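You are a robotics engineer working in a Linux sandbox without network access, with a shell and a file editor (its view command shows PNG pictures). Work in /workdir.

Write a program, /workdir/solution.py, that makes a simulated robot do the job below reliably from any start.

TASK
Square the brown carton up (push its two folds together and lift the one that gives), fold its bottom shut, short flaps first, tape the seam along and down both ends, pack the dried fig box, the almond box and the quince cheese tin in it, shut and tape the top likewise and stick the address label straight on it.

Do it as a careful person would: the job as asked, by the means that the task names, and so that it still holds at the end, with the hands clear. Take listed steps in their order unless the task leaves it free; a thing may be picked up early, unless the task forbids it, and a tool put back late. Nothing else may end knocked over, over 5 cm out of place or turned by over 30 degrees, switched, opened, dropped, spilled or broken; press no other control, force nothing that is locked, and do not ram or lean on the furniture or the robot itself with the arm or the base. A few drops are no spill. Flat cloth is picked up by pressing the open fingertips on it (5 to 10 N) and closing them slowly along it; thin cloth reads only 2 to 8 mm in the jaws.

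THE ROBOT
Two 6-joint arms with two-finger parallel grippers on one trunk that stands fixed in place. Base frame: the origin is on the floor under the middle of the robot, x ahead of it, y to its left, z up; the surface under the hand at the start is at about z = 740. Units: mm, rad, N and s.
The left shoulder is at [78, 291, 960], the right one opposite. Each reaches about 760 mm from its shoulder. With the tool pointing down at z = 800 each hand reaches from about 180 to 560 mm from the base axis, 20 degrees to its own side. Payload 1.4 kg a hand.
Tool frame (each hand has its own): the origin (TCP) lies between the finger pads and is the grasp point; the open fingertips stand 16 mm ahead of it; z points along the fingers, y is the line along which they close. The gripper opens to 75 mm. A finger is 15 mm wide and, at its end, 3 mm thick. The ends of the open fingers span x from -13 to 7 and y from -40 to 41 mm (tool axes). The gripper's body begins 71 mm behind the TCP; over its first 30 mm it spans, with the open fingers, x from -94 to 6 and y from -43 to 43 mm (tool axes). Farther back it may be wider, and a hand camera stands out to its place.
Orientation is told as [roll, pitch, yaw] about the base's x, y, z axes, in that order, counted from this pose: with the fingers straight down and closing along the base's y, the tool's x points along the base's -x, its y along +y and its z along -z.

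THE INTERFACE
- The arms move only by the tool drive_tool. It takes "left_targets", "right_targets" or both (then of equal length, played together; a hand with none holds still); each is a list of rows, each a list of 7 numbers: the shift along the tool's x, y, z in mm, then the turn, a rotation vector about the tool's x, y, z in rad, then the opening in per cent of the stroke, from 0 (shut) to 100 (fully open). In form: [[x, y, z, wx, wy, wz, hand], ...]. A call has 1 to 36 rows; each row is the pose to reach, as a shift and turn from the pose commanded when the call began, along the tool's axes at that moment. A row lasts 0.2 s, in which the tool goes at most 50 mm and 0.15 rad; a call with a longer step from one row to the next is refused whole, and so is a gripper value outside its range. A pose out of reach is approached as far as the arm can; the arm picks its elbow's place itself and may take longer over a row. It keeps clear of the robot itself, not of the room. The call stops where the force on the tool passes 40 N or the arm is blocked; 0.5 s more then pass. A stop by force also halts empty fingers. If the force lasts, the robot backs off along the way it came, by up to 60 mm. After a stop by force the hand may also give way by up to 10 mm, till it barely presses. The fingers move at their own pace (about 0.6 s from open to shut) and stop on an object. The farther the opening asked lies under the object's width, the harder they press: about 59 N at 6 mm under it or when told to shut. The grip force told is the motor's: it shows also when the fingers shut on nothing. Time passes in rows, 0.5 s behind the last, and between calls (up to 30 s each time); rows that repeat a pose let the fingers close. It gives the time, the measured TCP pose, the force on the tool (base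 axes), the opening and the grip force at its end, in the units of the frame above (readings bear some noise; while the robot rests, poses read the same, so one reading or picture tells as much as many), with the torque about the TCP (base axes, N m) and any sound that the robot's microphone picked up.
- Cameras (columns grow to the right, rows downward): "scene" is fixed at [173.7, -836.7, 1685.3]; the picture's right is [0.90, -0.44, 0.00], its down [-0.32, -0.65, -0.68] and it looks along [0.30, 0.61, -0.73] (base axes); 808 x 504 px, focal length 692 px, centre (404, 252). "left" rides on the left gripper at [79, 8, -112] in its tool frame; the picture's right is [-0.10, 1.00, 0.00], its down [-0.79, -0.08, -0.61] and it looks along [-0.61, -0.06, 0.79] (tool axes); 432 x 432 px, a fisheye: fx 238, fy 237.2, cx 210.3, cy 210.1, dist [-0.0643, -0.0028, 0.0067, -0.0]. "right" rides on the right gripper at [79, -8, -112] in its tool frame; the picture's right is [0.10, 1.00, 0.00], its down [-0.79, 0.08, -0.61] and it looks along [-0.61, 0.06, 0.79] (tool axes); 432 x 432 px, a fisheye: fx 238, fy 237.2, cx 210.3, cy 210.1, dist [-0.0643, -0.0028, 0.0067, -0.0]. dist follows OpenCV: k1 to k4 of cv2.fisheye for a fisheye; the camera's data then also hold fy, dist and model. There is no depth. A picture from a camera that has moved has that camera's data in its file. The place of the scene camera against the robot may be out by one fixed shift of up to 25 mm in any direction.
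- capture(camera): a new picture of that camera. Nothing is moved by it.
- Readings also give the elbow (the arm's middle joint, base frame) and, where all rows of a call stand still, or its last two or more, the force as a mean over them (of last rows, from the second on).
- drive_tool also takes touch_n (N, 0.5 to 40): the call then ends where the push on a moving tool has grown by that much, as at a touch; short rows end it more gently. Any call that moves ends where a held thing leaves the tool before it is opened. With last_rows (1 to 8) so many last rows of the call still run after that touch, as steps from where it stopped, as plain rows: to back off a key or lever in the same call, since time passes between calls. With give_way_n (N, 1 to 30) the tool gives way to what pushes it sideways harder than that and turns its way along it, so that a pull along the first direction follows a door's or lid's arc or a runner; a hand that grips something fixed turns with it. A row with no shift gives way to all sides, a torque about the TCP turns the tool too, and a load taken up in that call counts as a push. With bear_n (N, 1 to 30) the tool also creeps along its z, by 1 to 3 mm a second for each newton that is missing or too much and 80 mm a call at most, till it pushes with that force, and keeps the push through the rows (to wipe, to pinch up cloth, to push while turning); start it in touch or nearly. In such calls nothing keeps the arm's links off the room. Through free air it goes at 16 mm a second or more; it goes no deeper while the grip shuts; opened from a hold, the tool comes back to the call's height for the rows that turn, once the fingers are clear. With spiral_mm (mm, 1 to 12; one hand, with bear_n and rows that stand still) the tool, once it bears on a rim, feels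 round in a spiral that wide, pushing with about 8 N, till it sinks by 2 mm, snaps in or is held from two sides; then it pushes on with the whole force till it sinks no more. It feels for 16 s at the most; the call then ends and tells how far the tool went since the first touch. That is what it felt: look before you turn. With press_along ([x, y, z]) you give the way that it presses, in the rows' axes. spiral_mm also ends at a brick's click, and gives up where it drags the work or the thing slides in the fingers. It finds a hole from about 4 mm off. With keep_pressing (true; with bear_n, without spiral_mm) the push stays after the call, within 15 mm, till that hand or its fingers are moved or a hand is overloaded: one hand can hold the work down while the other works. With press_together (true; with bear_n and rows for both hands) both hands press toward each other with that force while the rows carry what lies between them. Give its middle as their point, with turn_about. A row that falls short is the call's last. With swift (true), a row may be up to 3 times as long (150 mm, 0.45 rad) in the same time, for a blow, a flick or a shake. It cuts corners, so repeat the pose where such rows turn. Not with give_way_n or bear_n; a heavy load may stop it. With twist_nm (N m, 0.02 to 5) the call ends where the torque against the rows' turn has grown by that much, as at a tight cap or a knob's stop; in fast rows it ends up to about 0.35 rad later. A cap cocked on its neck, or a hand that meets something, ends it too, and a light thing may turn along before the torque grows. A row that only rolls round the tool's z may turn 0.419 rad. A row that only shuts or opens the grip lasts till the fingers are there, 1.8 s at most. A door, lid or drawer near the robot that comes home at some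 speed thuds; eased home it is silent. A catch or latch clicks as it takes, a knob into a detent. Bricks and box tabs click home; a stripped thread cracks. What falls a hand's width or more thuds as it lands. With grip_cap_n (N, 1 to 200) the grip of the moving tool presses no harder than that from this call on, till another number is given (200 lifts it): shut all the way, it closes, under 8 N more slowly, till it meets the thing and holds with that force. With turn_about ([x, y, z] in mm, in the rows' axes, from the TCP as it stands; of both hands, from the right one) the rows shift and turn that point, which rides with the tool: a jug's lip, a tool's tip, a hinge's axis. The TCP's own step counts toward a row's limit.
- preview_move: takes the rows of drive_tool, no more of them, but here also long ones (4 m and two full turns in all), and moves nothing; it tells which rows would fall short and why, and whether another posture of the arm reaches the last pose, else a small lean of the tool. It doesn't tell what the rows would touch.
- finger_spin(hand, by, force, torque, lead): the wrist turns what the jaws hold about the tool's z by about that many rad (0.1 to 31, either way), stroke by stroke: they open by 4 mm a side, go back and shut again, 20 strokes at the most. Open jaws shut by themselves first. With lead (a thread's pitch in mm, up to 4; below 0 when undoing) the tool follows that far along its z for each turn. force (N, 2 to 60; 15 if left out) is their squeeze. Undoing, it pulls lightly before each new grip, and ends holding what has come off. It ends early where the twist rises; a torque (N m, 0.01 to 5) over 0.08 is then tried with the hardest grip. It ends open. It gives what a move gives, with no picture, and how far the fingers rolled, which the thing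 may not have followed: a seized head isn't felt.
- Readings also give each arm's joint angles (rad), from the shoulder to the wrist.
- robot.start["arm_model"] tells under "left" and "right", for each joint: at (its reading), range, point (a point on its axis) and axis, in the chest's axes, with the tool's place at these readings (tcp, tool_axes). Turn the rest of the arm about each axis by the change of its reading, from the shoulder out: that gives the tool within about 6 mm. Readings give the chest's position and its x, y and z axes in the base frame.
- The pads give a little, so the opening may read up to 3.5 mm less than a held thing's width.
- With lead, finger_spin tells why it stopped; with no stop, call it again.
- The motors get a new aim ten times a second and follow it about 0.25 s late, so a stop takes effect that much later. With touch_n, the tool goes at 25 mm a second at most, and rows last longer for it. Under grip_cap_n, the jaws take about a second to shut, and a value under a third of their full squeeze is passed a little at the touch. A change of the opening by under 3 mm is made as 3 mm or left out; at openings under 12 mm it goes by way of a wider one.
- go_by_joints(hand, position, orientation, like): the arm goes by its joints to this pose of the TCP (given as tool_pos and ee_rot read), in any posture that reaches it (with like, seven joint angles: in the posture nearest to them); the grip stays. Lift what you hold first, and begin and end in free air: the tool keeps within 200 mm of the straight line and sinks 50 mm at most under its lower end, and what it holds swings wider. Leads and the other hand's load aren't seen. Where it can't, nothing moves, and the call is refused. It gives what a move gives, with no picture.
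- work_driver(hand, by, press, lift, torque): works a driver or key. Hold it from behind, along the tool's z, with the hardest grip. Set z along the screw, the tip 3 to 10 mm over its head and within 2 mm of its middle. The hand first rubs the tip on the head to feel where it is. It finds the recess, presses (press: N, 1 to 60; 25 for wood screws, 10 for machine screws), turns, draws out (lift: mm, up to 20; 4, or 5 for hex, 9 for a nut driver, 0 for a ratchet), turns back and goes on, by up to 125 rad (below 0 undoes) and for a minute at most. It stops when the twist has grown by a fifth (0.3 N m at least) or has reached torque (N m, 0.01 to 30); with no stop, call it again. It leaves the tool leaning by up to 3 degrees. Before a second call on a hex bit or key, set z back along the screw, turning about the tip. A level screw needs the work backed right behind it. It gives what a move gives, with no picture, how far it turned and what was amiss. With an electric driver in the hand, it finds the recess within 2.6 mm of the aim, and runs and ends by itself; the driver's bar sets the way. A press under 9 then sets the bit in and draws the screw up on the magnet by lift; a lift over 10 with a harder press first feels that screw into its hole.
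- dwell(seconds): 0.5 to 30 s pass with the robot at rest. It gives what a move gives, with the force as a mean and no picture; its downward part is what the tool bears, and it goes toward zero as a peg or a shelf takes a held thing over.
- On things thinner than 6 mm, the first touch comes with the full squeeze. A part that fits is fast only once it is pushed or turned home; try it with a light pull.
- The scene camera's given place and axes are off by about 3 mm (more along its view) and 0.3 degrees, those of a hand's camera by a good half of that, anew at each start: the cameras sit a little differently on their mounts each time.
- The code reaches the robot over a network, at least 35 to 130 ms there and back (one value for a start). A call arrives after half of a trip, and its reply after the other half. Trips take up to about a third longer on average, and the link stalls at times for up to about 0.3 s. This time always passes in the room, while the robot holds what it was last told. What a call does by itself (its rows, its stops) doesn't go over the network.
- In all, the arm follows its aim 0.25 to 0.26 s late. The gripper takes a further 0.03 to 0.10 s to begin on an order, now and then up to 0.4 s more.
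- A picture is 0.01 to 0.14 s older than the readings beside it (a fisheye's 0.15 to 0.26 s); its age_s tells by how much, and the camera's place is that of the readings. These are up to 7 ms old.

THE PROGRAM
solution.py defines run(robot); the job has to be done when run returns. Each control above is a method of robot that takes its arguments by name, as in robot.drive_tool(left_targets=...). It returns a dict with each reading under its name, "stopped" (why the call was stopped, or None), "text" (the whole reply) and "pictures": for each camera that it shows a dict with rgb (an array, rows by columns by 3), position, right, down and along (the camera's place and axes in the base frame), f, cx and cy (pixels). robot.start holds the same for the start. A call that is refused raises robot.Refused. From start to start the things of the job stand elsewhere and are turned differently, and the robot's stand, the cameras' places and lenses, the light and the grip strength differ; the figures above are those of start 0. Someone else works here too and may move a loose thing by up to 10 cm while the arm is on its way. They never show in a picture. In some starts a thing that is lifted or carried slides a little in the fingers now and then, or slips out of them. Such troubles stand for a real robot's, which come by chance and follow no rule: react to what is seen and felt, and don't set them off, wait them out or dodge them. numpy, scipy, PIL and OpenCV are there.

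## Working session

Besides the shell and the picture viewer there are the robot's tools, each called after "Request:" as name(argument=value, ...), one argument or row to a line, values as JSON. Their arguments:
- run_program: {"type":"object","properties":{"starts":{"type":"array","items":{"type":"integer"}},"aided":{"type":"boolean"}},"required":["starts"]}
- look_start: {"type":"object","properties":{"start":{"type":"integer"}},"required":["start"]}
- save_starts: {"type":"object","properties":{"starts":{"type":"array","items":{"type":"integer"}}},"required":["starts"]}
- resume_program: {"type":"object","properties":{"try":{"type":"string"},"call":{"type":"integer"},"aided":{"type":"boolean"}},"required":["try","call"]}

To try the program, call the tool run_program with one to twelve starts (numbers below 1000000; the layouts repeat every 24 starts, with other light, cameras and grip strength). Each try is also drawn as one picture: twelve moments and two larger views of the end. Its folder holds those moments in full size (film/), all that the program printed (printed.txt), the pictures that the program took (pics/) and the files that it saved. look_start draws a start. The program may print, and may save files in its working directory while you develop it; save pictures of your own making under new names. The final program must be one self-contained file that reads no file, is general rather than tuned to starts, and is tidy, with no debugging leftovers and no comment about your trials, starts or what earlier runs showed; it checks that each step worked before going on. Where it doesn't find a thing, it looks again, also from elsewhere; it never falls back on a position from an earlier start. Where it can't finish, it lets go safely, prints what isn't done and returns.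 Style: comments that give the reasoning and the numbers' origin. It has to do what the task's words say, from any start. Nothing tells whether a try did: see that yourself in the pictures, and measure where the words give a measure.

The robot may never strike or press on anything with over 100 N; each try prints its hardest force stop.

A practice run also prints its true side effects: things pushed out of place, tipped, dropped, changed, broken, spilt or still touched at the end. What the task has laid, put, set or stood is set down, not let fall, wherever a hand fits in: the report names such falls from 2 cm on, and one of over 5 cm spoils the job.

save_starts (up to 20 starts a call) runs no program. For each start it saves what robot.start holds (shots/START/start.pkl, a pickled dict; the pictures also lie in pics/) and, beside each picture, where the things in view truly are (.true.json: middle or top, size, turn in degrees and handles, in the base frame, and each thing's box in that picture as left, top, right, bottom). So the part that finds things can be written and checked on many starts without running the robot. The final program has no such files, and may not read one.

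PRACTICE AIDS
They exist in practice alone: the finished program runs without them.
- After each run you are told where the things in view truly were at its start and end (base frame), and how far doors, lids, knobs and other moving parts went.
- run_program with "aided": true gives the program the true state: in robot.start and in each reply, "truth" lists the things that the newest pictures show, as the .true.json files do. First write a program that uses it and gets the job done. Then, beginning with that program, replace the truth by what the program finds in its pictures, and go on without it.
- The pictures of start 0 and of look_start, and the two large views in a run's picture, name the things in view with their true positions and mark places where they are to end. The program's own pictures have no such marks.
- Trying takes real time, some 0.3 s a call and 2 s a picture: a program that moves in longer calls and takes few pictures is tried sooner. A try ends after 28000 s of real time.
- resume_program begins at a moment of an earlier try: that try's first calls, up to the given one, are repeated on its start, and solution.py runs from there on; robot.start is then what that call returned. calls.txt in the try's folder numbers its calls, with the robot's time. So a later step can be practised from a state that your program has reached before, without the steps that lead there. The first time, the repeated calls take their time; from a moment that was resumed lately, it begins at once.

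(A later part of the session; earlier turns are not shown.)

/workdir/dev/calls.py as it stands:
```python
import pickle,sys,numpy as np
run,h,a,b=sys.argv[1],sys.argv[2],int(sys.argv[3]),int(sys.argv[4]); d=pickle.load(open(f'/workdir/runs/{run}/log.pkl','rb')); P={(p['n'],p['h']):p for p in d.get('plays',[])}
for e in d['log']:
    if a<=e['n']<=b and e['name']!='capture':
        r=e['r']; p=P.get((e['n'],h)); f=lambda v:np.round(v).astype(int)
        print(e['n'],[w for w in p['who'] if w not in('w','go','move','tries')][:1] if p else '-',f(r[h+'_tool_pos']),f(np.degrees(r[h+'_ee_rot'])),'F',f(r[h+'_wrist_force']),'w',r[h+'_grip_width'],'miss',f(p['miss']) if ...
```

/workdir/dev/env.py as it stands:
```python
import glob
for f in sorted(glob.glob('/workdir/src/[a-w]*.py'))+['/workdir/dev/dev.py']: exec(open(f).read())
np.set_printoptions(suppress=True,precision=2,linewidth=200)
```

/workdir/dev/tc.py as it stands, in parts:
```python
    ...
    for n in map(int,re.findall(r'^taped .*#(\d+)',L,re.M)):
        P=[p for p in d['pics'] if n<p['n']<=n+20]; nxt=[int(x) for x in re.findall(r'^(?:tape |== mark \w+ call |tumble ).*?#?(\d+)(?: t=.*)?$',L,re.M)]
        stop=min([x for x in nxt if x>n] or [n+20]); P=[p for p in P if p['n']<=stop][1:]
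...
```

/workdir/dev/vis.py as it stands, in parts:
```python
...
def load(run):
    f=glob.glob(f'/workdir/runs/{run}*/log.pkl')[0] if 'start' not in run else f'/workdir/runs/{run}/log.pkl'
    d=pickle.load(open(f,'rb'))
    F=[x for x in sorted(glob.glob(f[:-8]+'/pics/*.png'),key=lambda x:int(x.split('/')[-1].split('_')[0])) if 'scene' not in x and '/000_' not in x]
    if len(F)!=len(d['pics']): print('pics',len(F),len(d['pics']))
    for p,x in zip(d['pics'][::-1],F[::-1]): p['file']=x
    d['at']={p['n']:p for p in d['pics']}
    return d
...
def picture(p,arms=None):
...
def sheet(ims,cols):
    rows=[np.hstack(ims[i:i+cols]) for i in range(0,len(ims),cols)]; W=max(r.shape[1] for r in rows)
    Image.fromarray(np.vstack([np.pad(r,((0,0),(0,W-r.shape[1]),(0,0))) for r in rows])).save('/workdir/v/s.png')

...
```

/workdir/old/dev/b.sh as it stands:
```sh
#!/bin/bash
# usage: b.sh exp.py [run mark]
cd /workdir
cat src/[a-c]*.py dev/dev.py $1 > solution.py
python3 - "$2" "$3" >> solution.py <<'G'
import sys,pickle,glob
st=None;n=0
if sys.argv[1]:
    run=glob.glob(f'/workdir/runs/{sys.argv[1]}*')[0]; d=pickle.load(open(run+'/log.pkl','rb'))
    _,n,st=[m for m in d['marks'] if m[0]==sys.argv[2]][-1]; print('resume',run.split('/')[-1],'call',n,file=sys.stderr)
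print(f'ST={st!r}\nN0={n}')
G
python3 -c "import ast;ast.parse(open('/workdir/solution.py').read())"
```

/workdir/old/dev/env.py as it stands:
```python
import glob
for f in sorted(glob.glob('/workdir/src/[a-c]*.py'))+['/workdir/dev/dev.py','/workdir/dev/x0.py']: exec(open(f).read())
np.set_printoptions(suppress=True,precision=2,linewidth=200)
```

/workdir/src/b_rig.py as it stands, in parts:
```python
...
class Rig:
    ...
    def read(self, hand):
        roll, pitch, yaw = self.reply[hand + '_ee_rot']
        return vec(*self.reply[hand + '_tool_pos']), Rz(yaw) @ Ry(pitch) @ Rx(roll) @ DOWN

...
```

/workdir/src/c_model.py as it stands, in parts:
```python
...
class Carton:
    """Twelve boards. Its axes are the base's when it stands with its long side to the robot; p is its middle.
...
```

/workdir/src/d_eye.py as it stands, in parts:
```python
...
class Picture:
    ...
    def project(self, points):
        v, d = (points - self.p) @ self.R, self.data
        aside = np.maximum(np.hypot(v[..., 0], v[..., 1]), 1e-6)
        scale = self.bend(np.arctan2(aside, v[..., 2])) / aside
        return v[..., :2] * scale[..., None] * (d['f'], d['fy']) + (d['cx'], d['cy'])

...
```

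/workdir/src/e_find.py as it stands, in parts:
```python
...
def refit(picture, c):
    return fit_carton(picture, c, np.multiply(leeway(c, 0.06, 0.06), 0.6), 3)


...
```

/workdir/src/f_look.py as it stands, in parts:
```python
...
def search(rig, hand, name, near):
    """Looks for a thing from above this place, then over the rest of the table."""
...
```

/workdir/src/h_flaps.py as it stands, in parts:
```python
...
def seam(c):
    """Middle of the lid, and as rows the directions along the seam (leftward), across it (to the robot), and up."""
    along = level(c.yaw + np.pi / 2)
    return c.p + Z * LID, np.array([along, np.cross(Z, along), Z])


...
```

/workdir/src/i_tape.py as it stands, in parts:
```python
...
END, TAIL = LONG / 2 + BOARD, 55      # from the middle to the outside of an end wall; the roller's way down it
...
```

```bash
cd /workdir && cat dev/lw.py; python3 dev/lw.py 087_start78 | cut -c1-220 | head -40; python3 dev/calls.py 087_start78 right 683 704
```

```text
# lw.py run : the roller's way over the left edge (read), for each taping
exec(open('/workdir/dev/vis.py').read())
for f in sorted(glob.glob(f'/workdir/runs/{sys.argv[1]}*/log.txt')):
    run=f.split('/')[-2]; d=pickle.load(open(f[:-3]+'pkl','rb')); L=open(f).read(); R={e['n']:e['r'] for e in d['log']}
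    for a,b in re.findall(r'hold_beside .*?#(\d+)\n(?:.*\n)*?  tear_off .*#(\d+)',L):
        a,b=int(a),int(b); pic=[p for p in d['pics'] if p['n']<a and p['cam']=='right'][-1]; A=Arm('right'); A.__dict__.update(pic['arm'])
        c=Carton(**pic['prior']); middle,S=seam(c); out=[]
        for p in d['plays']:
            if p['h']=='right' and a-1<=p['n']<=b and 'roll' in p['who']:
                P,Q=A.pose(p['read']+A.offset-PLAY*p['sense']); x=S@(P+Q@A.spot-middle); G=Q@A.grip[1].T
                h=R[p['n']].get('heard') or ''
                out.append(f"{x[0]-END:.0f},{x[2]:.0f}"+('*' if abs(p['sense']).max()>1.01 else '')+('S' if 'snap' in h else 'r' if 'rip' in h else '')+(f"<{(S@G[:,2])[0]/DEG:.0f},{(S@G[:,2])[2]/DEG:.0f}>" if len(out) in(1,) or p['n']>=b-1 else ''))
        print(run[9:],a,'B' if c.p[2]>830 else 'T',' '.join(out))
78 360 B -44,4r -16,4r<1,-0> -7,6 -2,6 1,6 9,3 15,-5 18,-10 15,-16* 13,-27*r 8,-27*<3,-0> 7,-48*r<4,-0>
78 689 T -45,3r -16,4<1,-0> -9,5 -4,5 -1,5 8,-2 12,-6 16,-10 12,-9 13,-24S 11,-29*r<-3,0> 9,-54*r<-2,-0>
78 772 T -44,4r -16,4r<1,-0> -7,6 -3,5 1,5 11,-2 14,-6 12,-8* 13,-24S 13,-30*r<-3,-0> 11,-50*r<-3,0>
78 854 T -43,3r -14,3<1,-0> -7,4 -2,4 0,4 10,-3 15,-8 13,-7 14,-24S 14,-29*r<-3,-0> 12,-56*r<-3,-0>
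78 937 T -43,3r -16,3<0,-0> -9,5 1,5 5,4 12,-4 15,-9 14,-11* 14,-24S 14,-28*r<-3,-0> 12,-55*r<-3,-0>
683 ['roll'] [ 479 -175 1030] [-83 -87  87] F [-2 -3  1] w 21.8 miss [-4  2 -6] rip
684 - [ 479 -175 1030] [-83 -87  87] F [-2 -1  1] w 21.8 miss  
685 - [ 479 -175 1030] [-83 -87  87] F [-3 -2  1] w 21.8 miss  
686 ['roll'] [ 474  -91 1034] [-90 -69  96] F [-2 -3  0] w 21.8 miss [-4  3 -7] rip, rip
687 ['roll'] [ 469    8 1016] [-90 -47  97] F [-2 -4  1] w 21.8 miss [-3  2 -8] rip, rip
688 ['roll'] [466  95 977] [-90 -26  98] F [-4 -5  0] w 21.8 miss [-1  4 -9] rip, rip
689 ['roll'] [462 166 908] [-89  -1  98] F [-1 -4  0] w 21.8 miss [ 0  4 -9] 
690 - [462 166 908] [-89  -1  98] F [-1 -3  1] w 21.8 miss  
691 - [462 166 908] [-89  -1  98] F [-1 -3  1] w 21.8 miss  
692 - [462 166 908] [-89  -1  98] F [-2 -3  1] w 21.8 miss  
693 - [462 166 908] [-89  -1  98] F [-1 -2  0] w 21.8 miss  
694 ['roll'] [459 174 907] [-88  -1  98] F [-3 -9 -2] w 21.8 miss [-1  5 -8] 
695 ['roll'] [451 180 900] [-88   1 102] F [ 2  6 -5] w 21.8 miss [2 6 0] 
696 ['roll'] [449 182 903] [-88   0 101] F [-1 -4 -1] w 21.8 miss [1 4 2] 
697 ['roll'] [448 189 905] [-88  -3 101] F [-3 -5  0] w 21.8 miss [ 0  8 -3] 
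698 ['roll'] [449 194 896] [-88  -1 101] F [ -4 -10  -1] w 21.8 miss [ 0  7 -5] 
699 ['roll'] [450 199 890] [-88   0 101] F [-2 -7 -1] w 21.8 miss [ 1  6 -7] 
700 ['roll'] [451 194 888] [-88   1 101] F [ 1  2 -3] w 21.8 miss [2 6 3] 
701 ['roll'] [450 192 877] [-88  -1 103] F [ 0  6 -3] w 21.8 miss [ 4 13  0] snap, rip
702 ['roll'] [453 192 872] [-88  -1 101] F [-5 -3  1] w 21.8 miss [ 5 14  1] rip
703 ['roll'] [453 190 848] [-88  -1 101] F [-3 -1  0] w 21.8 miss [ 5 13  2] rip
704 ['roll'] [452 202 843] [-88   0  99] F [-3 -8 -1] w 21.8 miss [1 2 0] 
```

```bash
cd /workdir && python3 dev/lw.py 087 | cut -c1-150; cat > /tmp/z.py <<'E'
exec(open('/workdir/dev/vis.py').read())
d=load('087_start78')
ims=[]
for p in d['pics']:
    if p['n'] in range(719,737) or p['n'] in range(801,818):
        im=picture(p).data['rgb']; print(p['n'],p['cam']); ims.append(cv2.resize(im[20:300,60:372],None,fx=1.8,fy=1.8,interpolation=cv2.INTER_CUBIC))
sheet([ims[i] for i in (2,3,6,7)],2)
E
python3 /tmp/z.py
```

```text
75 374 B -43,5r -17,5r<1,-0> -7,6 -1,6 2,7 6,6 11,4 20,-9 18,-15*r 17,-21 11,-30*r<3,-0> 9,-55*r<3,0>
75 707 T -43,6 -14,7<-0,-0> -9,17 -1,18 5,18 12,7 18,4 16,-12* 15,-28 16,-27*<-3,-1> 15,-50*<-3,-0>
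75 776 T -44,4r -18,4r<1,-0> -8,6 -3,6 -1,5 9,3 14,-3 18,-8 14,-4* 17,-23r 16,-33*r<-3,0> 13,-54*r<-1,-0>
78 360 B -44,4r -16,4r<1,-0> -7,6 -2,6 1,6 9,3 15,-5 18,-10 15,-16* 13,-27*r 8,-27*<3,-0> 7,-48*r<4,-0>
78 689 T -45,3r -16,4<1,-0> -9,5 -4,5 -1,5 8,-2 12,-6 16,-10 12,-9 13,-24S 11,-29*r<-3,0> 9,-54*r<-2,-0>
78 772 T -44,4r -16,4r<1,-0> -7,6 -3,5 1,5 11,-2 14,-6 12,-8* 13,-24S 13,-30*r<-3,-0> 11,-50*r<-3,0>
78 854 T -43,3r -14,3<1,-0> -7,4 -2,4 0,4 10,-3 15,-8 13,-7 14,-24S 14,-29*r<-3,-0> 12,-56*r<-3,-0>
78 937 T -43,3r -16,3<0,-0> -9,5 1,5 5,4 12,-4 15,-9 14,-11* 14,-24S 14,-28*r<-3,-0> 12,-55*r<-3,-0>
82 301 B -47,9r -19,10r<2,0> -8,11 -3,11 1,11 10,4 15,-3 13,-11* 13,-27r 4,-28*<5,0> 4,-48*r<4,-0>
82 643 T -45,8r -16,9r<1,0> -5,11 -3,11 1,10 9,7 14,0 20,-5 16,-10 16,-23r 14,-24<-2,-0> 13,-56r<-1,0>
83 334 B -44,7r -14,7r<1,-0> -7,9 -2,9 3,9 10,3 15,-1 18,-5 16,-12* 15,-25r 7,-27*<2,-0> 6,-53*r<2,0>
83 667 T -43,6r -15,7r<1,0> -7,8 -1,9 5,7 11,2 16,-2 19,-5 16,-10 17,-24r 16,-27<-1,-0> 14,-57r<0,0>
84 338 B -44,5r -14,6r<1,-0> -9,7 -0,7 7,5 12,-1 16,-7 14,-15* 13,-34r 5,-27*<4,0> 6,-45*r<4,-0>
84 681 T -41,5r -14,5r<1,-0> -5,7 -2,8 3,7 12,0 16,-7 15,-10 15,-25r 14,-28<-1,0> 12,-56*r<-1,0>
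89 337 B -41,6r -16,6r<1,-0> -8,7 -0,7 7,2 11,-1 16,-4 21,-8 14,-13* 11,-28r 7,-28*<3,0> 5,-49*r<3,-0>
89 665 T -42,7r -16,6r<1,-0> -7,7 2,7 7,5 11,1 16,-4 19,-7 17,-10 17,-22r 16,-27r<-1,-0> 14,-54*r<-0,0>
90 332 B -42,7r -14,7r<2,-0> -5,9 -1,9 4,9 12,2 17,-4 15,-8 15,-28r 8,-26*<5,0> 8,-54*r<4,0>
90 675 T -42,7r -15,8r<2,-0> -5,9 -2,9 1,9 12,2 15,-2 19,-7 16,-9 16,-24r 14,-28<-2,0> 13,-51r<-1,0>
92 346 B -41,9r -13,8r<4,0> -5,10 3,10 7,10 16,3 19,-2 24,-5 18,-20 18,-24r 13,-24*r<7,0> 11,-50*r<6,0>
92 681 T -43,8r -17,8r<1,-0> -7,10 -3,11 3,10 11,3 15,-1 19,-5 15,-10 15,-23 13,-27r<-2,-0> 13,-57*r<-2,-0>
93 328 B -43,8r -16,8r<1,0> -5,9 -1,9 4,10 12,2 16,-4 15,-10 13,-28 7,-26*r<4,0> 7,-49*<3,0>
93 668 T -42,11r -13,9r<1,0> -6,10 -2,11 2,10 9,10 19,2r 23,-8 21,-14 21,-23r 18,-25<-3,1> 16,-57r<-1,0>
94 311 B -44,6r -16,8r<1,-0> -5,9 -1,9 4,7 9,1 13,-3 12,-9 11,-20 7,-32*r<4,0> 5,-52*r<3,0>
94 650 T -41,7r -17,8r<1,-0> -7,9 1,9 7,5 11,-0 14,-2 20,-6 13,-11 13,-28r 12,-27<-1,0> 10,-43<-1,-0>
95 322 B -45,7r -14,7r<1,-0> -5,8 0,8 4,8 12,2 16,-2 19,-7 17,-13 14,-25r 7,-25*<3,-0> 8,-49*r<3,0>
95 648 T -44,7r -18,7r<1,-0> -7,10 -3,9 3,8 11,2 15,-4 14,-8 14,-26S 14,-27<-3,-0> 13,-51*r<-1,0>
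722 right
726 right
731 left
736 left
804 right
808 right
813 leftTraceback (most recent call last):
  File "/tmp/z.py", line 7, in <module>
    sheet([ims[i] for i in (2,3,6,7)],2)
           ~~~^^^
IndexError: list index out of range
```

```bash
cd /workdir && cat > /tmp/z.py <<'E'
exec(open('/workdir/dev/vis.py').read())
ims=[]
for run,ns in (('087_start78',(731,736)),('087_start95',range(685,692)),('087_start94',range(688,694))):
  d=load(run)
  for p in d['pics']:
    if p['n'] in ns:
        im=picture(p).data['rgb']; print(run,p['n'],p['cam']); ims.append(cv2.resize(im[20:270,90:372],None,fx=2,fy=2,interpolation=cv2.INTER_CUBIC))
sheet(ims,2)
E
python3 /tmp/z.py; cat dev/vis.py; python3 dev/calls.py 087_start75 right 689 708
```

```text
087_start78 731 left
087_start78 736 left
087_start95 689 left
087_start94 692 left
exec(open('/workdir/dev/env.py').read())
import sys,time
from PIL import Image
cv2.setNumThreads(1)
def load(run):
    f=glob.glob(f'/workdir/runs/{run}*/log.pkl')[0] if 'start' not in run else f'/workdir/runs/{run}/log.pkl'
    d=pickle.load(open(f,'rb'))
    F=[x for x in sorted(glob.glob(f[:-8]+'/pics/*.png'),key=lambda x:int(x.split('/')[-1].split('_')[0])) if 'scene' not in x and '/000_' not in x]
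    if len(F)!=len(d['pics']): print('pics',len(F),len(d['pics']))
    for p,x in zip(d['pics'][::-1],F[::-1]): p['file']=x
    d['at']={p['n']:p for p in d['pics']}
    return d
def rgb(p):
    if 'rgb' in p: return p['rgb']
    return np.array(Image.open(p['file']).convert('RGB'))
def picture(p,arms=None):
    h=p['cam']; a=arms[h] if arms else Arm(h)
    if 'rgb' not in p:
        a.__dict__.update(p['arm']); pic=Picture(dict(p['data'],rgb=rgb(p)),a,p['reading'],(np.zeros((1,3)),np.zeros(1))); pic.free=np.unpackbits(p['free']).reshape(432,432)>0; return pic
    B=[]
    for k in HANDS:
        c,r=arm_balls(k,p['q'][k],p['gap'][k]); B.append((c+p['at'][k][0]-fk(k,p['q'][k])[0],r))
    a.shift=p['at'][h][0]-fk(h,p['q'][h])[0]; P,R=p['at'][h]; a.fixing=(p['position']-P)@R,R.T@camera_axes(p)
    return Picture(p,a,p['q'][h],(np.vstack([b[0] for b in B]),np.concatenate([b[1] for b in B])))
def alltruth(d):
    T={}
    for p in ([d['start']] if 'start' in d else [])+d['pics'][:14]: T.update(things(p['truth']))
    return T
def draw(pic,shapes,colour='brown',k=2,text='',edges=False):
    im=cv2.resize(pic.data['rgb'],None,fx=k,fy=k,interpolation=cv2.INTER_CUBIC)
    f=cv2.resize(pic.free.astype(np.uint8),None,fx=k,fy=k,interpolation=0); im[(f==0),2]=np.clip(im[(f==0),2].astype(int)+50,0,255)
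    px=lambda u:(int((u[0]+.5)*k),int((u[1]+.5)*k))
    if edges:
        for u in pic.edges(colour)[0][1:]: im[min(px(u)[1],432*k-1),min(px(u)[0],432*k-1)]=(0,255,255)
    for s in shapes:
        col=colour
        if isinstance(s[0],str): col,s=s
        P,T,S=s; v=visible(pic,col,P,T,S); uv,n,w=pic.trace(P[v],T[v]); m=pic.misses(col,uv,n)[1]
        for u,mm in zip(uv,m): cv2.circle(im,px(u),1,(0,255,0) if mm<1.5 else (255,0,0),-1)
    cv2.putText(im,text,(4,18),0,.6,(255,255,0),2); return im
def sheet(ims,cols):
    rows=[np.hstack(ims[i:i+cols]) for i in range(0,len(ims),cols)]; W=max(r.shape[1] for r in rows)
    Image.fromarray(np.vstack([np.pad(r,((0,0),(0,W-r.shape[1]),(0,0))) for r in rows])).save('/workdir/v/s.png')

def clear_of(balls, boxes): return min([float((b.distance(balls[0]) - balls[1]).min()) for b in boxes], default=1e3)
690 ['roll'] [ 482 -276  954] [  7 -89   1] F [ 1 -1 -7] w 21.8 miss [-2  1 -2] 
691 ['roll'] [ 483 -271  957] [-11 -90  18] F [-1  0 -6] w 21.8 miss [ 1 -1  0] 
692 ['roll'] [ 480 -256  989] [ 148  -89 -141] F [-3 -6 -2] w 21.8 miss [2 5 8] 
693 ['roll'] [ 483 -247 1013] [ 155  -88 -146] F [-4 -3 -2] w 21.8 miss [10 16 21] 
694 ['roll'] [ 482 -247 1013] [-99 -90 108] F [-4  0  0] w 21.8 miss [12 14 18] 
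695 ['roll'] [ 481 -237 1019] [-61 -89  69] F [-6 -2 -3] w 21.8 miss [11  9 16] 
696 ['roll'] [ 478 -229 1020] [-19 -89  28] F [-4 -3 -4] w 21.8 miss [ 6 16 14] 
697 ['roll'] [ 475 -213 1022] [-39 -85  44] F [ 0 -1 -5] w 21.8 miss [-5  9 -4] 
698 ['roll'] [ 480 -217 1019] [-55 -87  60] F [0 1 3] w 21.8 miss [-5  9 -6] 
699 ['roll'] [ 477 -204 1019] [-69 -87  73] F [-3 -1  1] w 21.8 miss [-6  3 -6] 
700 ['roll'] [ 478 -176 1020] [-78 -86  83] F [-2 -3  1] w 21.8 miss [-7  1 -6] 
701 - [ 478 -175 1020] [-78 -86  83] F [-2 -3  1] w 21.8 miss  
702 - [ 478 -175 1020] [-78 -86  83] F [-2 -3  0] w 21.8 miss  
703 - [ 478 -175 1020] [-78 -86  83] F [-2 -2  1] w 21.8 miss  
704 ['roll'] [ 476  -89 1024] [-92 -68  98] F [-2 -3  1] w 21.8 miss [-4  2 -7] 
705 ['roll'] [ 472   13 1008] [-91 -47  99] F [-2 -3  0] w 21.8 miss [-2  4 -7] 
706 ['roll'] [469  97 969] [-89 -25  99] F [-1 -5  1] w 21.8 miss [-1  4 -7] 
707 ['roll'] [466 168 897] [-87   1 101] F [-2 -6  2] w 21.8 miss [ 0  4 -5] 
708 - [466 169 897] [-87   1 101] F [-2 -5  1] w 21.8 miss  
```

View /workdir/v/s.png

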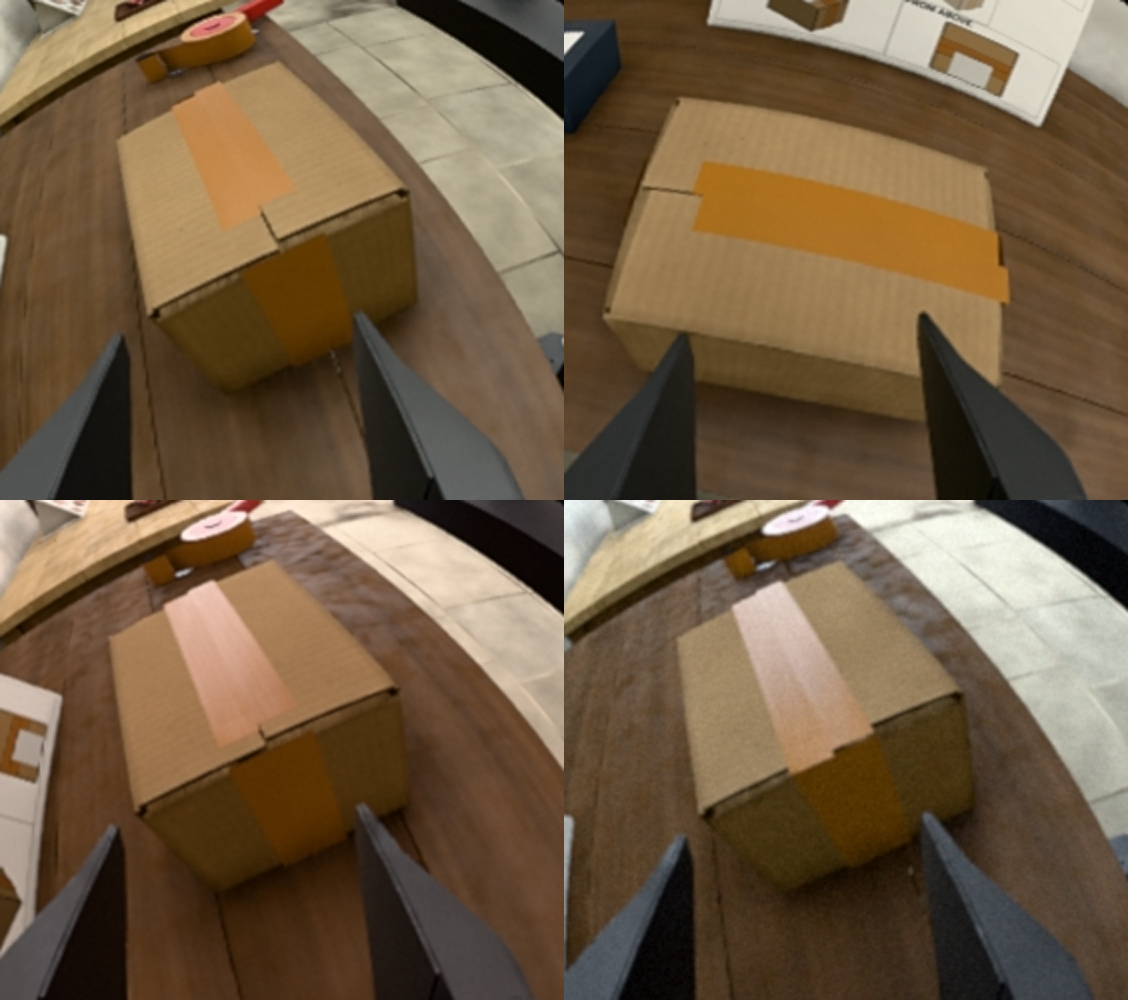

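```bash
cd /workdir && for r in 081 085; do python3 dev/lw.py $r | cut -c1-130 | grep -E 'S' ; done; echo; cat > /tmp/sn.py <<'E'
import glob,re
for f in sorted(glob.glob('/workdir/runs/08[1-7]*/log.txt')):
    L=open(f).read()
    for m in re.finditer(r'  lay_tape .*#(\d+)\n((?:.*\n)*?)  tear_off .*#(\d+)',L):
        s=re.findall(r'#(\d+) t=\d+ heard : .*snap',m.group(2)); h=re.search(r'hold_beside .*#(\d+)',m.group(2))
        if s: print(f.split('/')[-2],m.group(1),h and h.group(1),m.group(3),s)
E
python3 /tmp/sn.py; cat dev/b.sh; cat dev/dev.py | head -150
```

```text
27 687 T -43,7r -15,5r<1,-0> -6,7 -1,7 4,7 13,-0 17,-7 11,-1 14,-3r 13,-4<-4,-0> 13,-65S<-2,1>
48 325 B -44,7r -16,8r<1,-0> -8,9 -1,9 4,8 10,2 14,-1 19,-4 13,-9 13,-22S 7,-21*r<5,-0> 5,-50*r<4,-0>
50 396 B -44,5r -16,5r<1,-0> -8,7 -1,7 3,7 10,3 15,-3 20,-6 15,-11S 16,-17 9,-26*r<5,0> 7,-52*r<4,0>
50 573 B -39,5 -14,5<1,-0> -7,8 -0,6 6,5 9,3 14,-1S 19,-4 24,-3 29,-3 34,-3 15,-12* 15,-14r 8,-27*r<4,0> 8,-48*r<4,0>
56 316 B -43,8r -17,7r<1,-0> -9,9 -1,9 3,9 10,5 15,1 19,-2 25,-0 29,-0 33,-0 17,-9S 17,-15 13,-31*r<4,0> 11,-52*r<4,-0>
57 325 B -41,7r -15,6r<1,-0> -7,7 0,7 5,7 11,4 17,-2 22,-5 27,-6 17,-10S 17,-15 10,-30*r<5,-0> 7,-54*r<4,0>
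62 311 B -40,8r -17,7r<1,0> -8,8 0,9 4,9 10,7 15,1 20,-3 25,-2 30,-4 19,-11*S 18,-14 10,-30*r<5,1> 8,-52*r<4,0>

081_start27 668 687 700 ['700']
085_start48 307 325 339 ['337']
085_start50 379 396 410 ['407']
085_start50 557 573 590 ['582']
085_start56 299 316 333 ['330']
085_start57 308 325 340 ['337']
085_start62 294 311 327 ['324']
087_start78 672 689 703 ['701']
087_start78 755 772 785 ['783']
087_start78 837 854 867 ['865']
087_start78 919 937 950 ['948']
087_start95 631 648 661 ['659']
#!/bin/bash
# usage: b.sh exp.py|stage [run mark]
cd /workdir
if [ -f "$1" ]; then cat src/[a-w]*.py dev/dev.py dev/z3.py $1 > solution.py; else (cat src/[a-w]*.py dev/dev.py dev/z3.py; echo "def exp(g): real(g) if '$1'=='real' else stages(g,'$1')") > solution.py; fi
python3 - "$2" "$3" >> solution.py <<'G'
import sys,pickle,glob
st=None;n=0
if sys.argv[1]:
    run=glob.glob(f'/workdir/runs/{sys.argv[1]}' if 'start' in sys.argv[1] else f'/workdir/runs/{sys.argv[1]}*')[0]; d=pickle.load(open(run+'/log.pkl','rb'))
    _,n,st=[m for m in d['marks'] if m[0]==sys.argv[2]][-1]; print('resume',run.split('/')[-1],'call',n,file=sys.stderr)
import os; print(f'ST={st!r}\nN0={n}\nPEEK={os.environ.get("PEEK","").split()}')
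G
python3 -c "import ast;ast.parse(open('/workdir/solution.py').read())"


# ================= dev only
import pickle, contextlib, time as _time
CAL6={'left': {'off': [0.003, 0.01336, -0.00106, 0.05125, 0.0129, -0.01617], 'base': [13.87, 1.57, 0.2], 'eye': [-0.78425, 0.1867, -1.87198, -0.00441, -0.00619, 0.00025]}, 'right': {'off': [0.01306, 0.00241, -0.00057, -0.0752, 0.02708, 0.02859], 'base': [-16.36, -1.68, 5.19], 'eye': [-0.72112, 0.49226, 0.93442, -0.00329, -0.0062, 0.00042]}}
KNOWN={'arm_model','stopped','text','time','chest position','chest axes','pictures','truth','taken','stops so far'}
LOG=dict(log=[],pics=[],marks=[])
def things(t):
    if isinstance(t,dict): t=t.get('things',t)
    return {x['name']:x for x in t or []}
OCREASE={'front':55.5,'back':55.5,'left':52.,'right':52.}; OWALLS=('front','left','back','right'); OEND={'bottom':-1,'top':1}
class OldCarton:
    """Frame: x from the bottom to the top, y along the front wall toward the left wall, z from front to back.

    The origin is where the middle will be once it is square, fixed to the front wall.
    """

    def __init__(self, p, R, skew=np.pi / 2, flaps=None):
        self.p, self.R, self.skew = p, R, skew
        self.flaps = dict(flaps or {(e, w): 0.0 for e in OEND for w in OWALLS})

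    def copy(self, **change):
        twin = OldCarton(self.p, self.R, self.skew, self.flaps)
        twin.__dict__.update(change)
        return twin

    def place(self, x, y, z):
        return self.p + self.R @ vec(x, y, z)

    def wall(self, name):
        """Middle, direction along it, outward normal and length of a wall, in the base frame."""
        rise = vec(0, -np.cos(self.skew), np.sin(self.skew))
        a, b = vec(0, LONG / 2, -SHORT / 2), vec(0, -LONG / 2, -SHORT / 2)
        start, end = {'front': (b, a), 'left': (a, a + rise * SHORT), 'back': (a + rise * SHORT, b + rise * SHORT),
                      'right': (b + rise * SHORT, b)}[name]
        along = unit(end - start)
        out = np.cross(along, X)
        return self.p + self.R @ ((start + end + out * BOARD) / 2), self.R @ along, self.R @ out, norm(end - start)

    def hinge(self, end, name):
        """Middle of a flap's crease, the flap's direction when open, and the wall's outward normal."""
        middle, _, out, _ = self.wall(name)
        up = self.R[:, 0] * OEND[end]
        return middle + up * OCREASE[name], up, out

    def on_flap(self, end, name, angle, radius, lift=0.0):
        """A point at this radius from the crease, `lift` off the flap's outer face, with the flap at this angle."""
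        crease, up, out = self.hinge(end, name)
        c, s = np.cos(angle), np.sin(angle)
        return crease + (up * c - out * s) * radius + (out * c + up * s) * (lift + BOARD / 2)

    def panels(self):
        """The twelve boards as boxes: first axis away from the carton's middle, second along the wall."""
        boxes = {}
        for name in OWALLS:
            middle, along, out, length = self.wall(name)
            boxes[name] = Box(middle, np.column_stack([self.R[:, 0], along, out]), (2 * OCREASE[name], length, BOARD))
            for end in OEND:
                crease, up, _ = self.hinge(end, name)
                c, s = np.cos(self.flaps[end, name]), np.sin(self.flaps[end, name])
                R = np.column_stack([up * c - out * s, along, out * c + up * s])
                boxes[end, name] = Box(crease + R[:, 0] * FLAP / 2, R, (FLAP, length - 6, BOARD))
        return boxes

    def boxes(self):
        return list(self.panels().values())

def old_carton(T):
    c=OldCarton(np.zeros(3),np.eye(3)); c.known=set()
    for w in ('right','left','back'):
        t=T.get(f'brown carton {w} wall')
        if t: c.skew=(180-t['now'] if w=='back' else t['now'])*DEG
    A=[];B=[]
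    for e in OEND:
        for w in OWALLS:
            t=T.get(f'brown carton {w} {e} flap')
            if t:
                c.known.add((e,w)); c.flaps[e,w]=t['now']*DEG; A+=[c.hinge(e,w)[0],c.panels()[e,w].centre]; B+=[t['pivot'],t['centre']]
    for w in OWALLS[1:]:
        t=T.get(f'brown carton {w} wall')
        if t: A.append(c.wall(w)[0]); B.append(t['centre'])
    if len(A)<4: return None
    A=np.array(A);B=np.array(B,float); r,_=Rotation.align_vectors(B-B.mean(0),A-A.mean(0)); c.R=r.as_matrix(); c.p=B.mean(0)-c.R@A.mean(0)
    return c
def true_carton(T,like=None):
    "new-frame carton; labelled as near to `like` as can be"
    o=old_carton(T or {})
    if o is None: return None
    L=like.R if like else (np.eye(3) if abs(o.R[2,0])>.7 else Ry(-np.pi/2))
    Rs=[np.column_stack([np.cross(o.R[:,1]*sy,o.R[:,0]*sz),o.R[:,1]*sy,o.R[:,0]*sz]) for sy in(1,-1) for sz in(1,-1)]
    R=max(Rs,key=lambda R:np.trace(L.T@R)); f,b=o.wall('front')[0],o.wall('back')[0]; d=R.T@(b-f); d*=np.sign(d[0])
    c=Carton((f+b)/2,R,np.arctan2(d[0]-BOARD,-d[1]),like.flaps if like else None); c.known=set()
    for w in WALLS:
        ow=min(OWALLS,key=lambda k:norm(o.wall(k)[0]-c.wall(w)[0]))
        for e in (UP,LOW):
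            oe='top' if (o.R[:,0]@R[:,2])*e>0 else 'bottom'
            if (oe,ow) in o.known: c.flaps[e,w]=o.flaps[oe,ow]; c.known.add((e,w))
    known=c.known; del c.known; true_carton.known=known
    return c
def tell(c,known=None,low=True):
    if c is None: return '-'
    f=lambda e:' '.join(f"{w[0]}{c.flaps[e,w]/DEG:.0f}" if known is None or (e,w) in known else w[0]+'?' for w in WALLS)
    tilt=np.arccos(np.clip(c.R[2,2],-1,1))/DEG
    return f"c={np.round(c.p).astype(int)} yaw {c.yaw/DEG:.1f} skew {c.skew/DEG:.0f}"+(f" tilt {tilt:.0f}" if tilt>1.5 else '')+f" UP {f(UP)}"+(f" LOW {f(LOW)}" if low else '')
def brief(t,like=None):
    c=true_carton(things(t),like); return tell(c,true_carton.known if c else None)
NAMES={'fig':'dried fig box','almond':'almond box','tin':'quince cheese tin','label':'address label','gun':'red tape gun','leaflet':'leaflet'}
def gun_truth(T):
    t=T['red tape gun']; R=Rz(t['yaw']*DEG); return vec(*t['centre'])+R@vec(36.5,10.5,0),R
def truepose(T,n):
    t=T.get(NAMES[n])
    if not t: return None
    if n=='gun': p,R=gun_truth(T); return p,heading(R[:,0])
    a=t['yaw']*DEG+(SQUARE if n in('label','leaflet') else 0); p=vec(*t['centre'])
    if n=='leaflet': p=p-level(a)*96.5; p[2]=741
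    return p,a
class Spy:
    """wraps the robot: logs every call"""
    def __init__(s,robot): s.robot=robot; s.start=robot.start; s.Refused=robot.Refused; s.n=0; s.truth={}; s.t=0
    def __getattr__(s,name):
        def call(**kw):
            r=getattr(s.robot,name)(**kw); s.n+=1; s.t=r.get('time',s.t)
            LOG['log'].append(dict(name=name,n=s.n,r={k:v for k,v in r.items() if k not in('pictures','truth','text')},kw={k:v for k,v in kw.items() if 'targets' not in k}))
            for k in r:
                if (k not in KNOWN and not k.startswith(('left','right','stopped'))) or 'short' in k or 'out of reach' in k:
                    if r[k] not in('rip','rip, rip'): print(f'   >> #{s.n} t={s.t:.0f}',k,':',str(r[k])[:160])
            if r.get('stopped'): print(f'   STOP #{s.n}',r['stopped'][:110])
            if name=='capture': s.truth=things(r.get('truth'))
            return r
        return call
G=dict(gauge=np.zeros(3),depth=0,rig=None,quiet=False)
def show(g,h,tag=''):
    p,R=g.at(h); a=g.arm[h]; c,Q=a.aim; s=a.spot
    print(f"   {tag:8s} {h[0]} spot {np.round(p+R@s)} err {np.round(p+R@s-c-Q@s,1)} {np.round(rotvec(R@Q.T)/DEG,1)} w {g.opening(h)}")
def keep(g,name,more=None):
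    st=pickle.dumps(dict(arm={h:g.arm[h].__dict__ for h in HANDS},c=g.carton and g.carton.__dict__,table=g.table.__dict__,
        things={k:(b.p,b.yaw) if isinstance(b,Thing) else b.__dict__ for k,b in g.things.items()},more=more,gauge=G['gauge'],extra={k:getattr(g,k) for k in getattr(g,'KEEP',())}))
    LOG['marks'].append((name,g.robot.n,st)); print(f'== mark {name} call {g.robot.n} t={g.reply["time"]:.0f} cpu {_time.process_time():.0f}')
def _box(d): return Box(d['centre'],d['R'],d['half']*2)
def restore(robot,st):
    if not st: G['rig']=Rig(robot); return G['rig']
    g=Rig.__new__(Rig); g.touched=set(); g.homes={}; g.robot,g.reply,g.rng,g.arm=robot,robot.start,np.random.default_rng(0),{h:Arm(h) for h in HANDS}
    for h in HANDS: g.arm[h].__dict__.update(st['arm'][h])
    g.carton=Carton(**st['c']); g.table=_box(st['table']); g.more=st['more']; G['gauge']=st['gauge']; g.__dict__.update(st['extra'])
    g.things={k:_box(v) if isinstance(v,dict) else Thing(k,*v) for k,v in st['things'].items()}; G['rig']=g
    return g
def _fmt(a):
    if isinstance(a,Thing): return f'{a.name}@{np.round(a.p[:2]).astype(int)}{a.yaw/DEG:.0f}'
    if isinstance(a,Carton): return f'carton@{np.round(a.p[:2]).astype(int)}'
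    if isinstance(a,(list,tuple)): return '('+' '.join(map(_fmt,a))+')' if len(a)<7 else '..'
```

```bash
cd /workdir && cat > dev/ends.py <<'E'
# ends.py side runs... : close-ups of the left (1) or right (-1) lid edge in each `taped`
exec(open('/workdir/dev/vis.py').read())
end=int(sys.argv[1]); ims=[]
for pat in sys.argv[2:]:
  for f in sorted(glob.glob(f'/workdir/runs/{pat}*/log.txt')):
    run=f.split('/')[-2]; d=load(run); L=open(f).read()
    for n in map(int,re.findall(r'^ *taped .*#(\d+)',L,re.M)):
        nxt=[int(x) for x in re.findall(r'^(?:tape |== mark \w+ call |tumble ).*?#?(\d+)(?: t=.*)?$',L,re.M)]
        stop=min([x for x in nxt if x>n] or [n+20]); P=[p for p in d['pics'] if n<p['n']<=min(stop,n+20)][1:]
        if len(P)<2: continue
        p=P[(end+1)//2]; pic=picture(p); c=refit(pic,Carton(**p['prior'])).carton; middle,S=seam(c)
        s,a=np.meshgrid(np.arange(-60,60,.5),np.arange(-50,50,.5),indexing='ij')
        pts=middle+(end*(END+np.minimum(s,0)))[...,None]*S[0]+a[...,None]*S[1]-np.maximum(s,0)[...,None]*S[2]
        uv=pic.project(pts.reshape(-1,3)).reshape(*s.shape,2).astype(np.float32)
        im=cv2.remap(pic.data['rgb'],uv[...,0],uv[...,1],cv2.INTER_CUBIC)
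        snap='S' if re.search(r'heard : .*snap',L[:L.index(f'#{n}\n')].rsplit('lay_tape',1)[1].split('tear_off')[0]) else ''
        cv2.putText(im,f'{run[9:]} #{n} {snap}',(4,18),0,.55,(255,255,255),2); ims.append(im)
sheet(ims,8)
E
python3 dev/ends.py 1 085_start48 085_start50 085_start56 085_start57 085_start62 087
```

```text
(no output)
```

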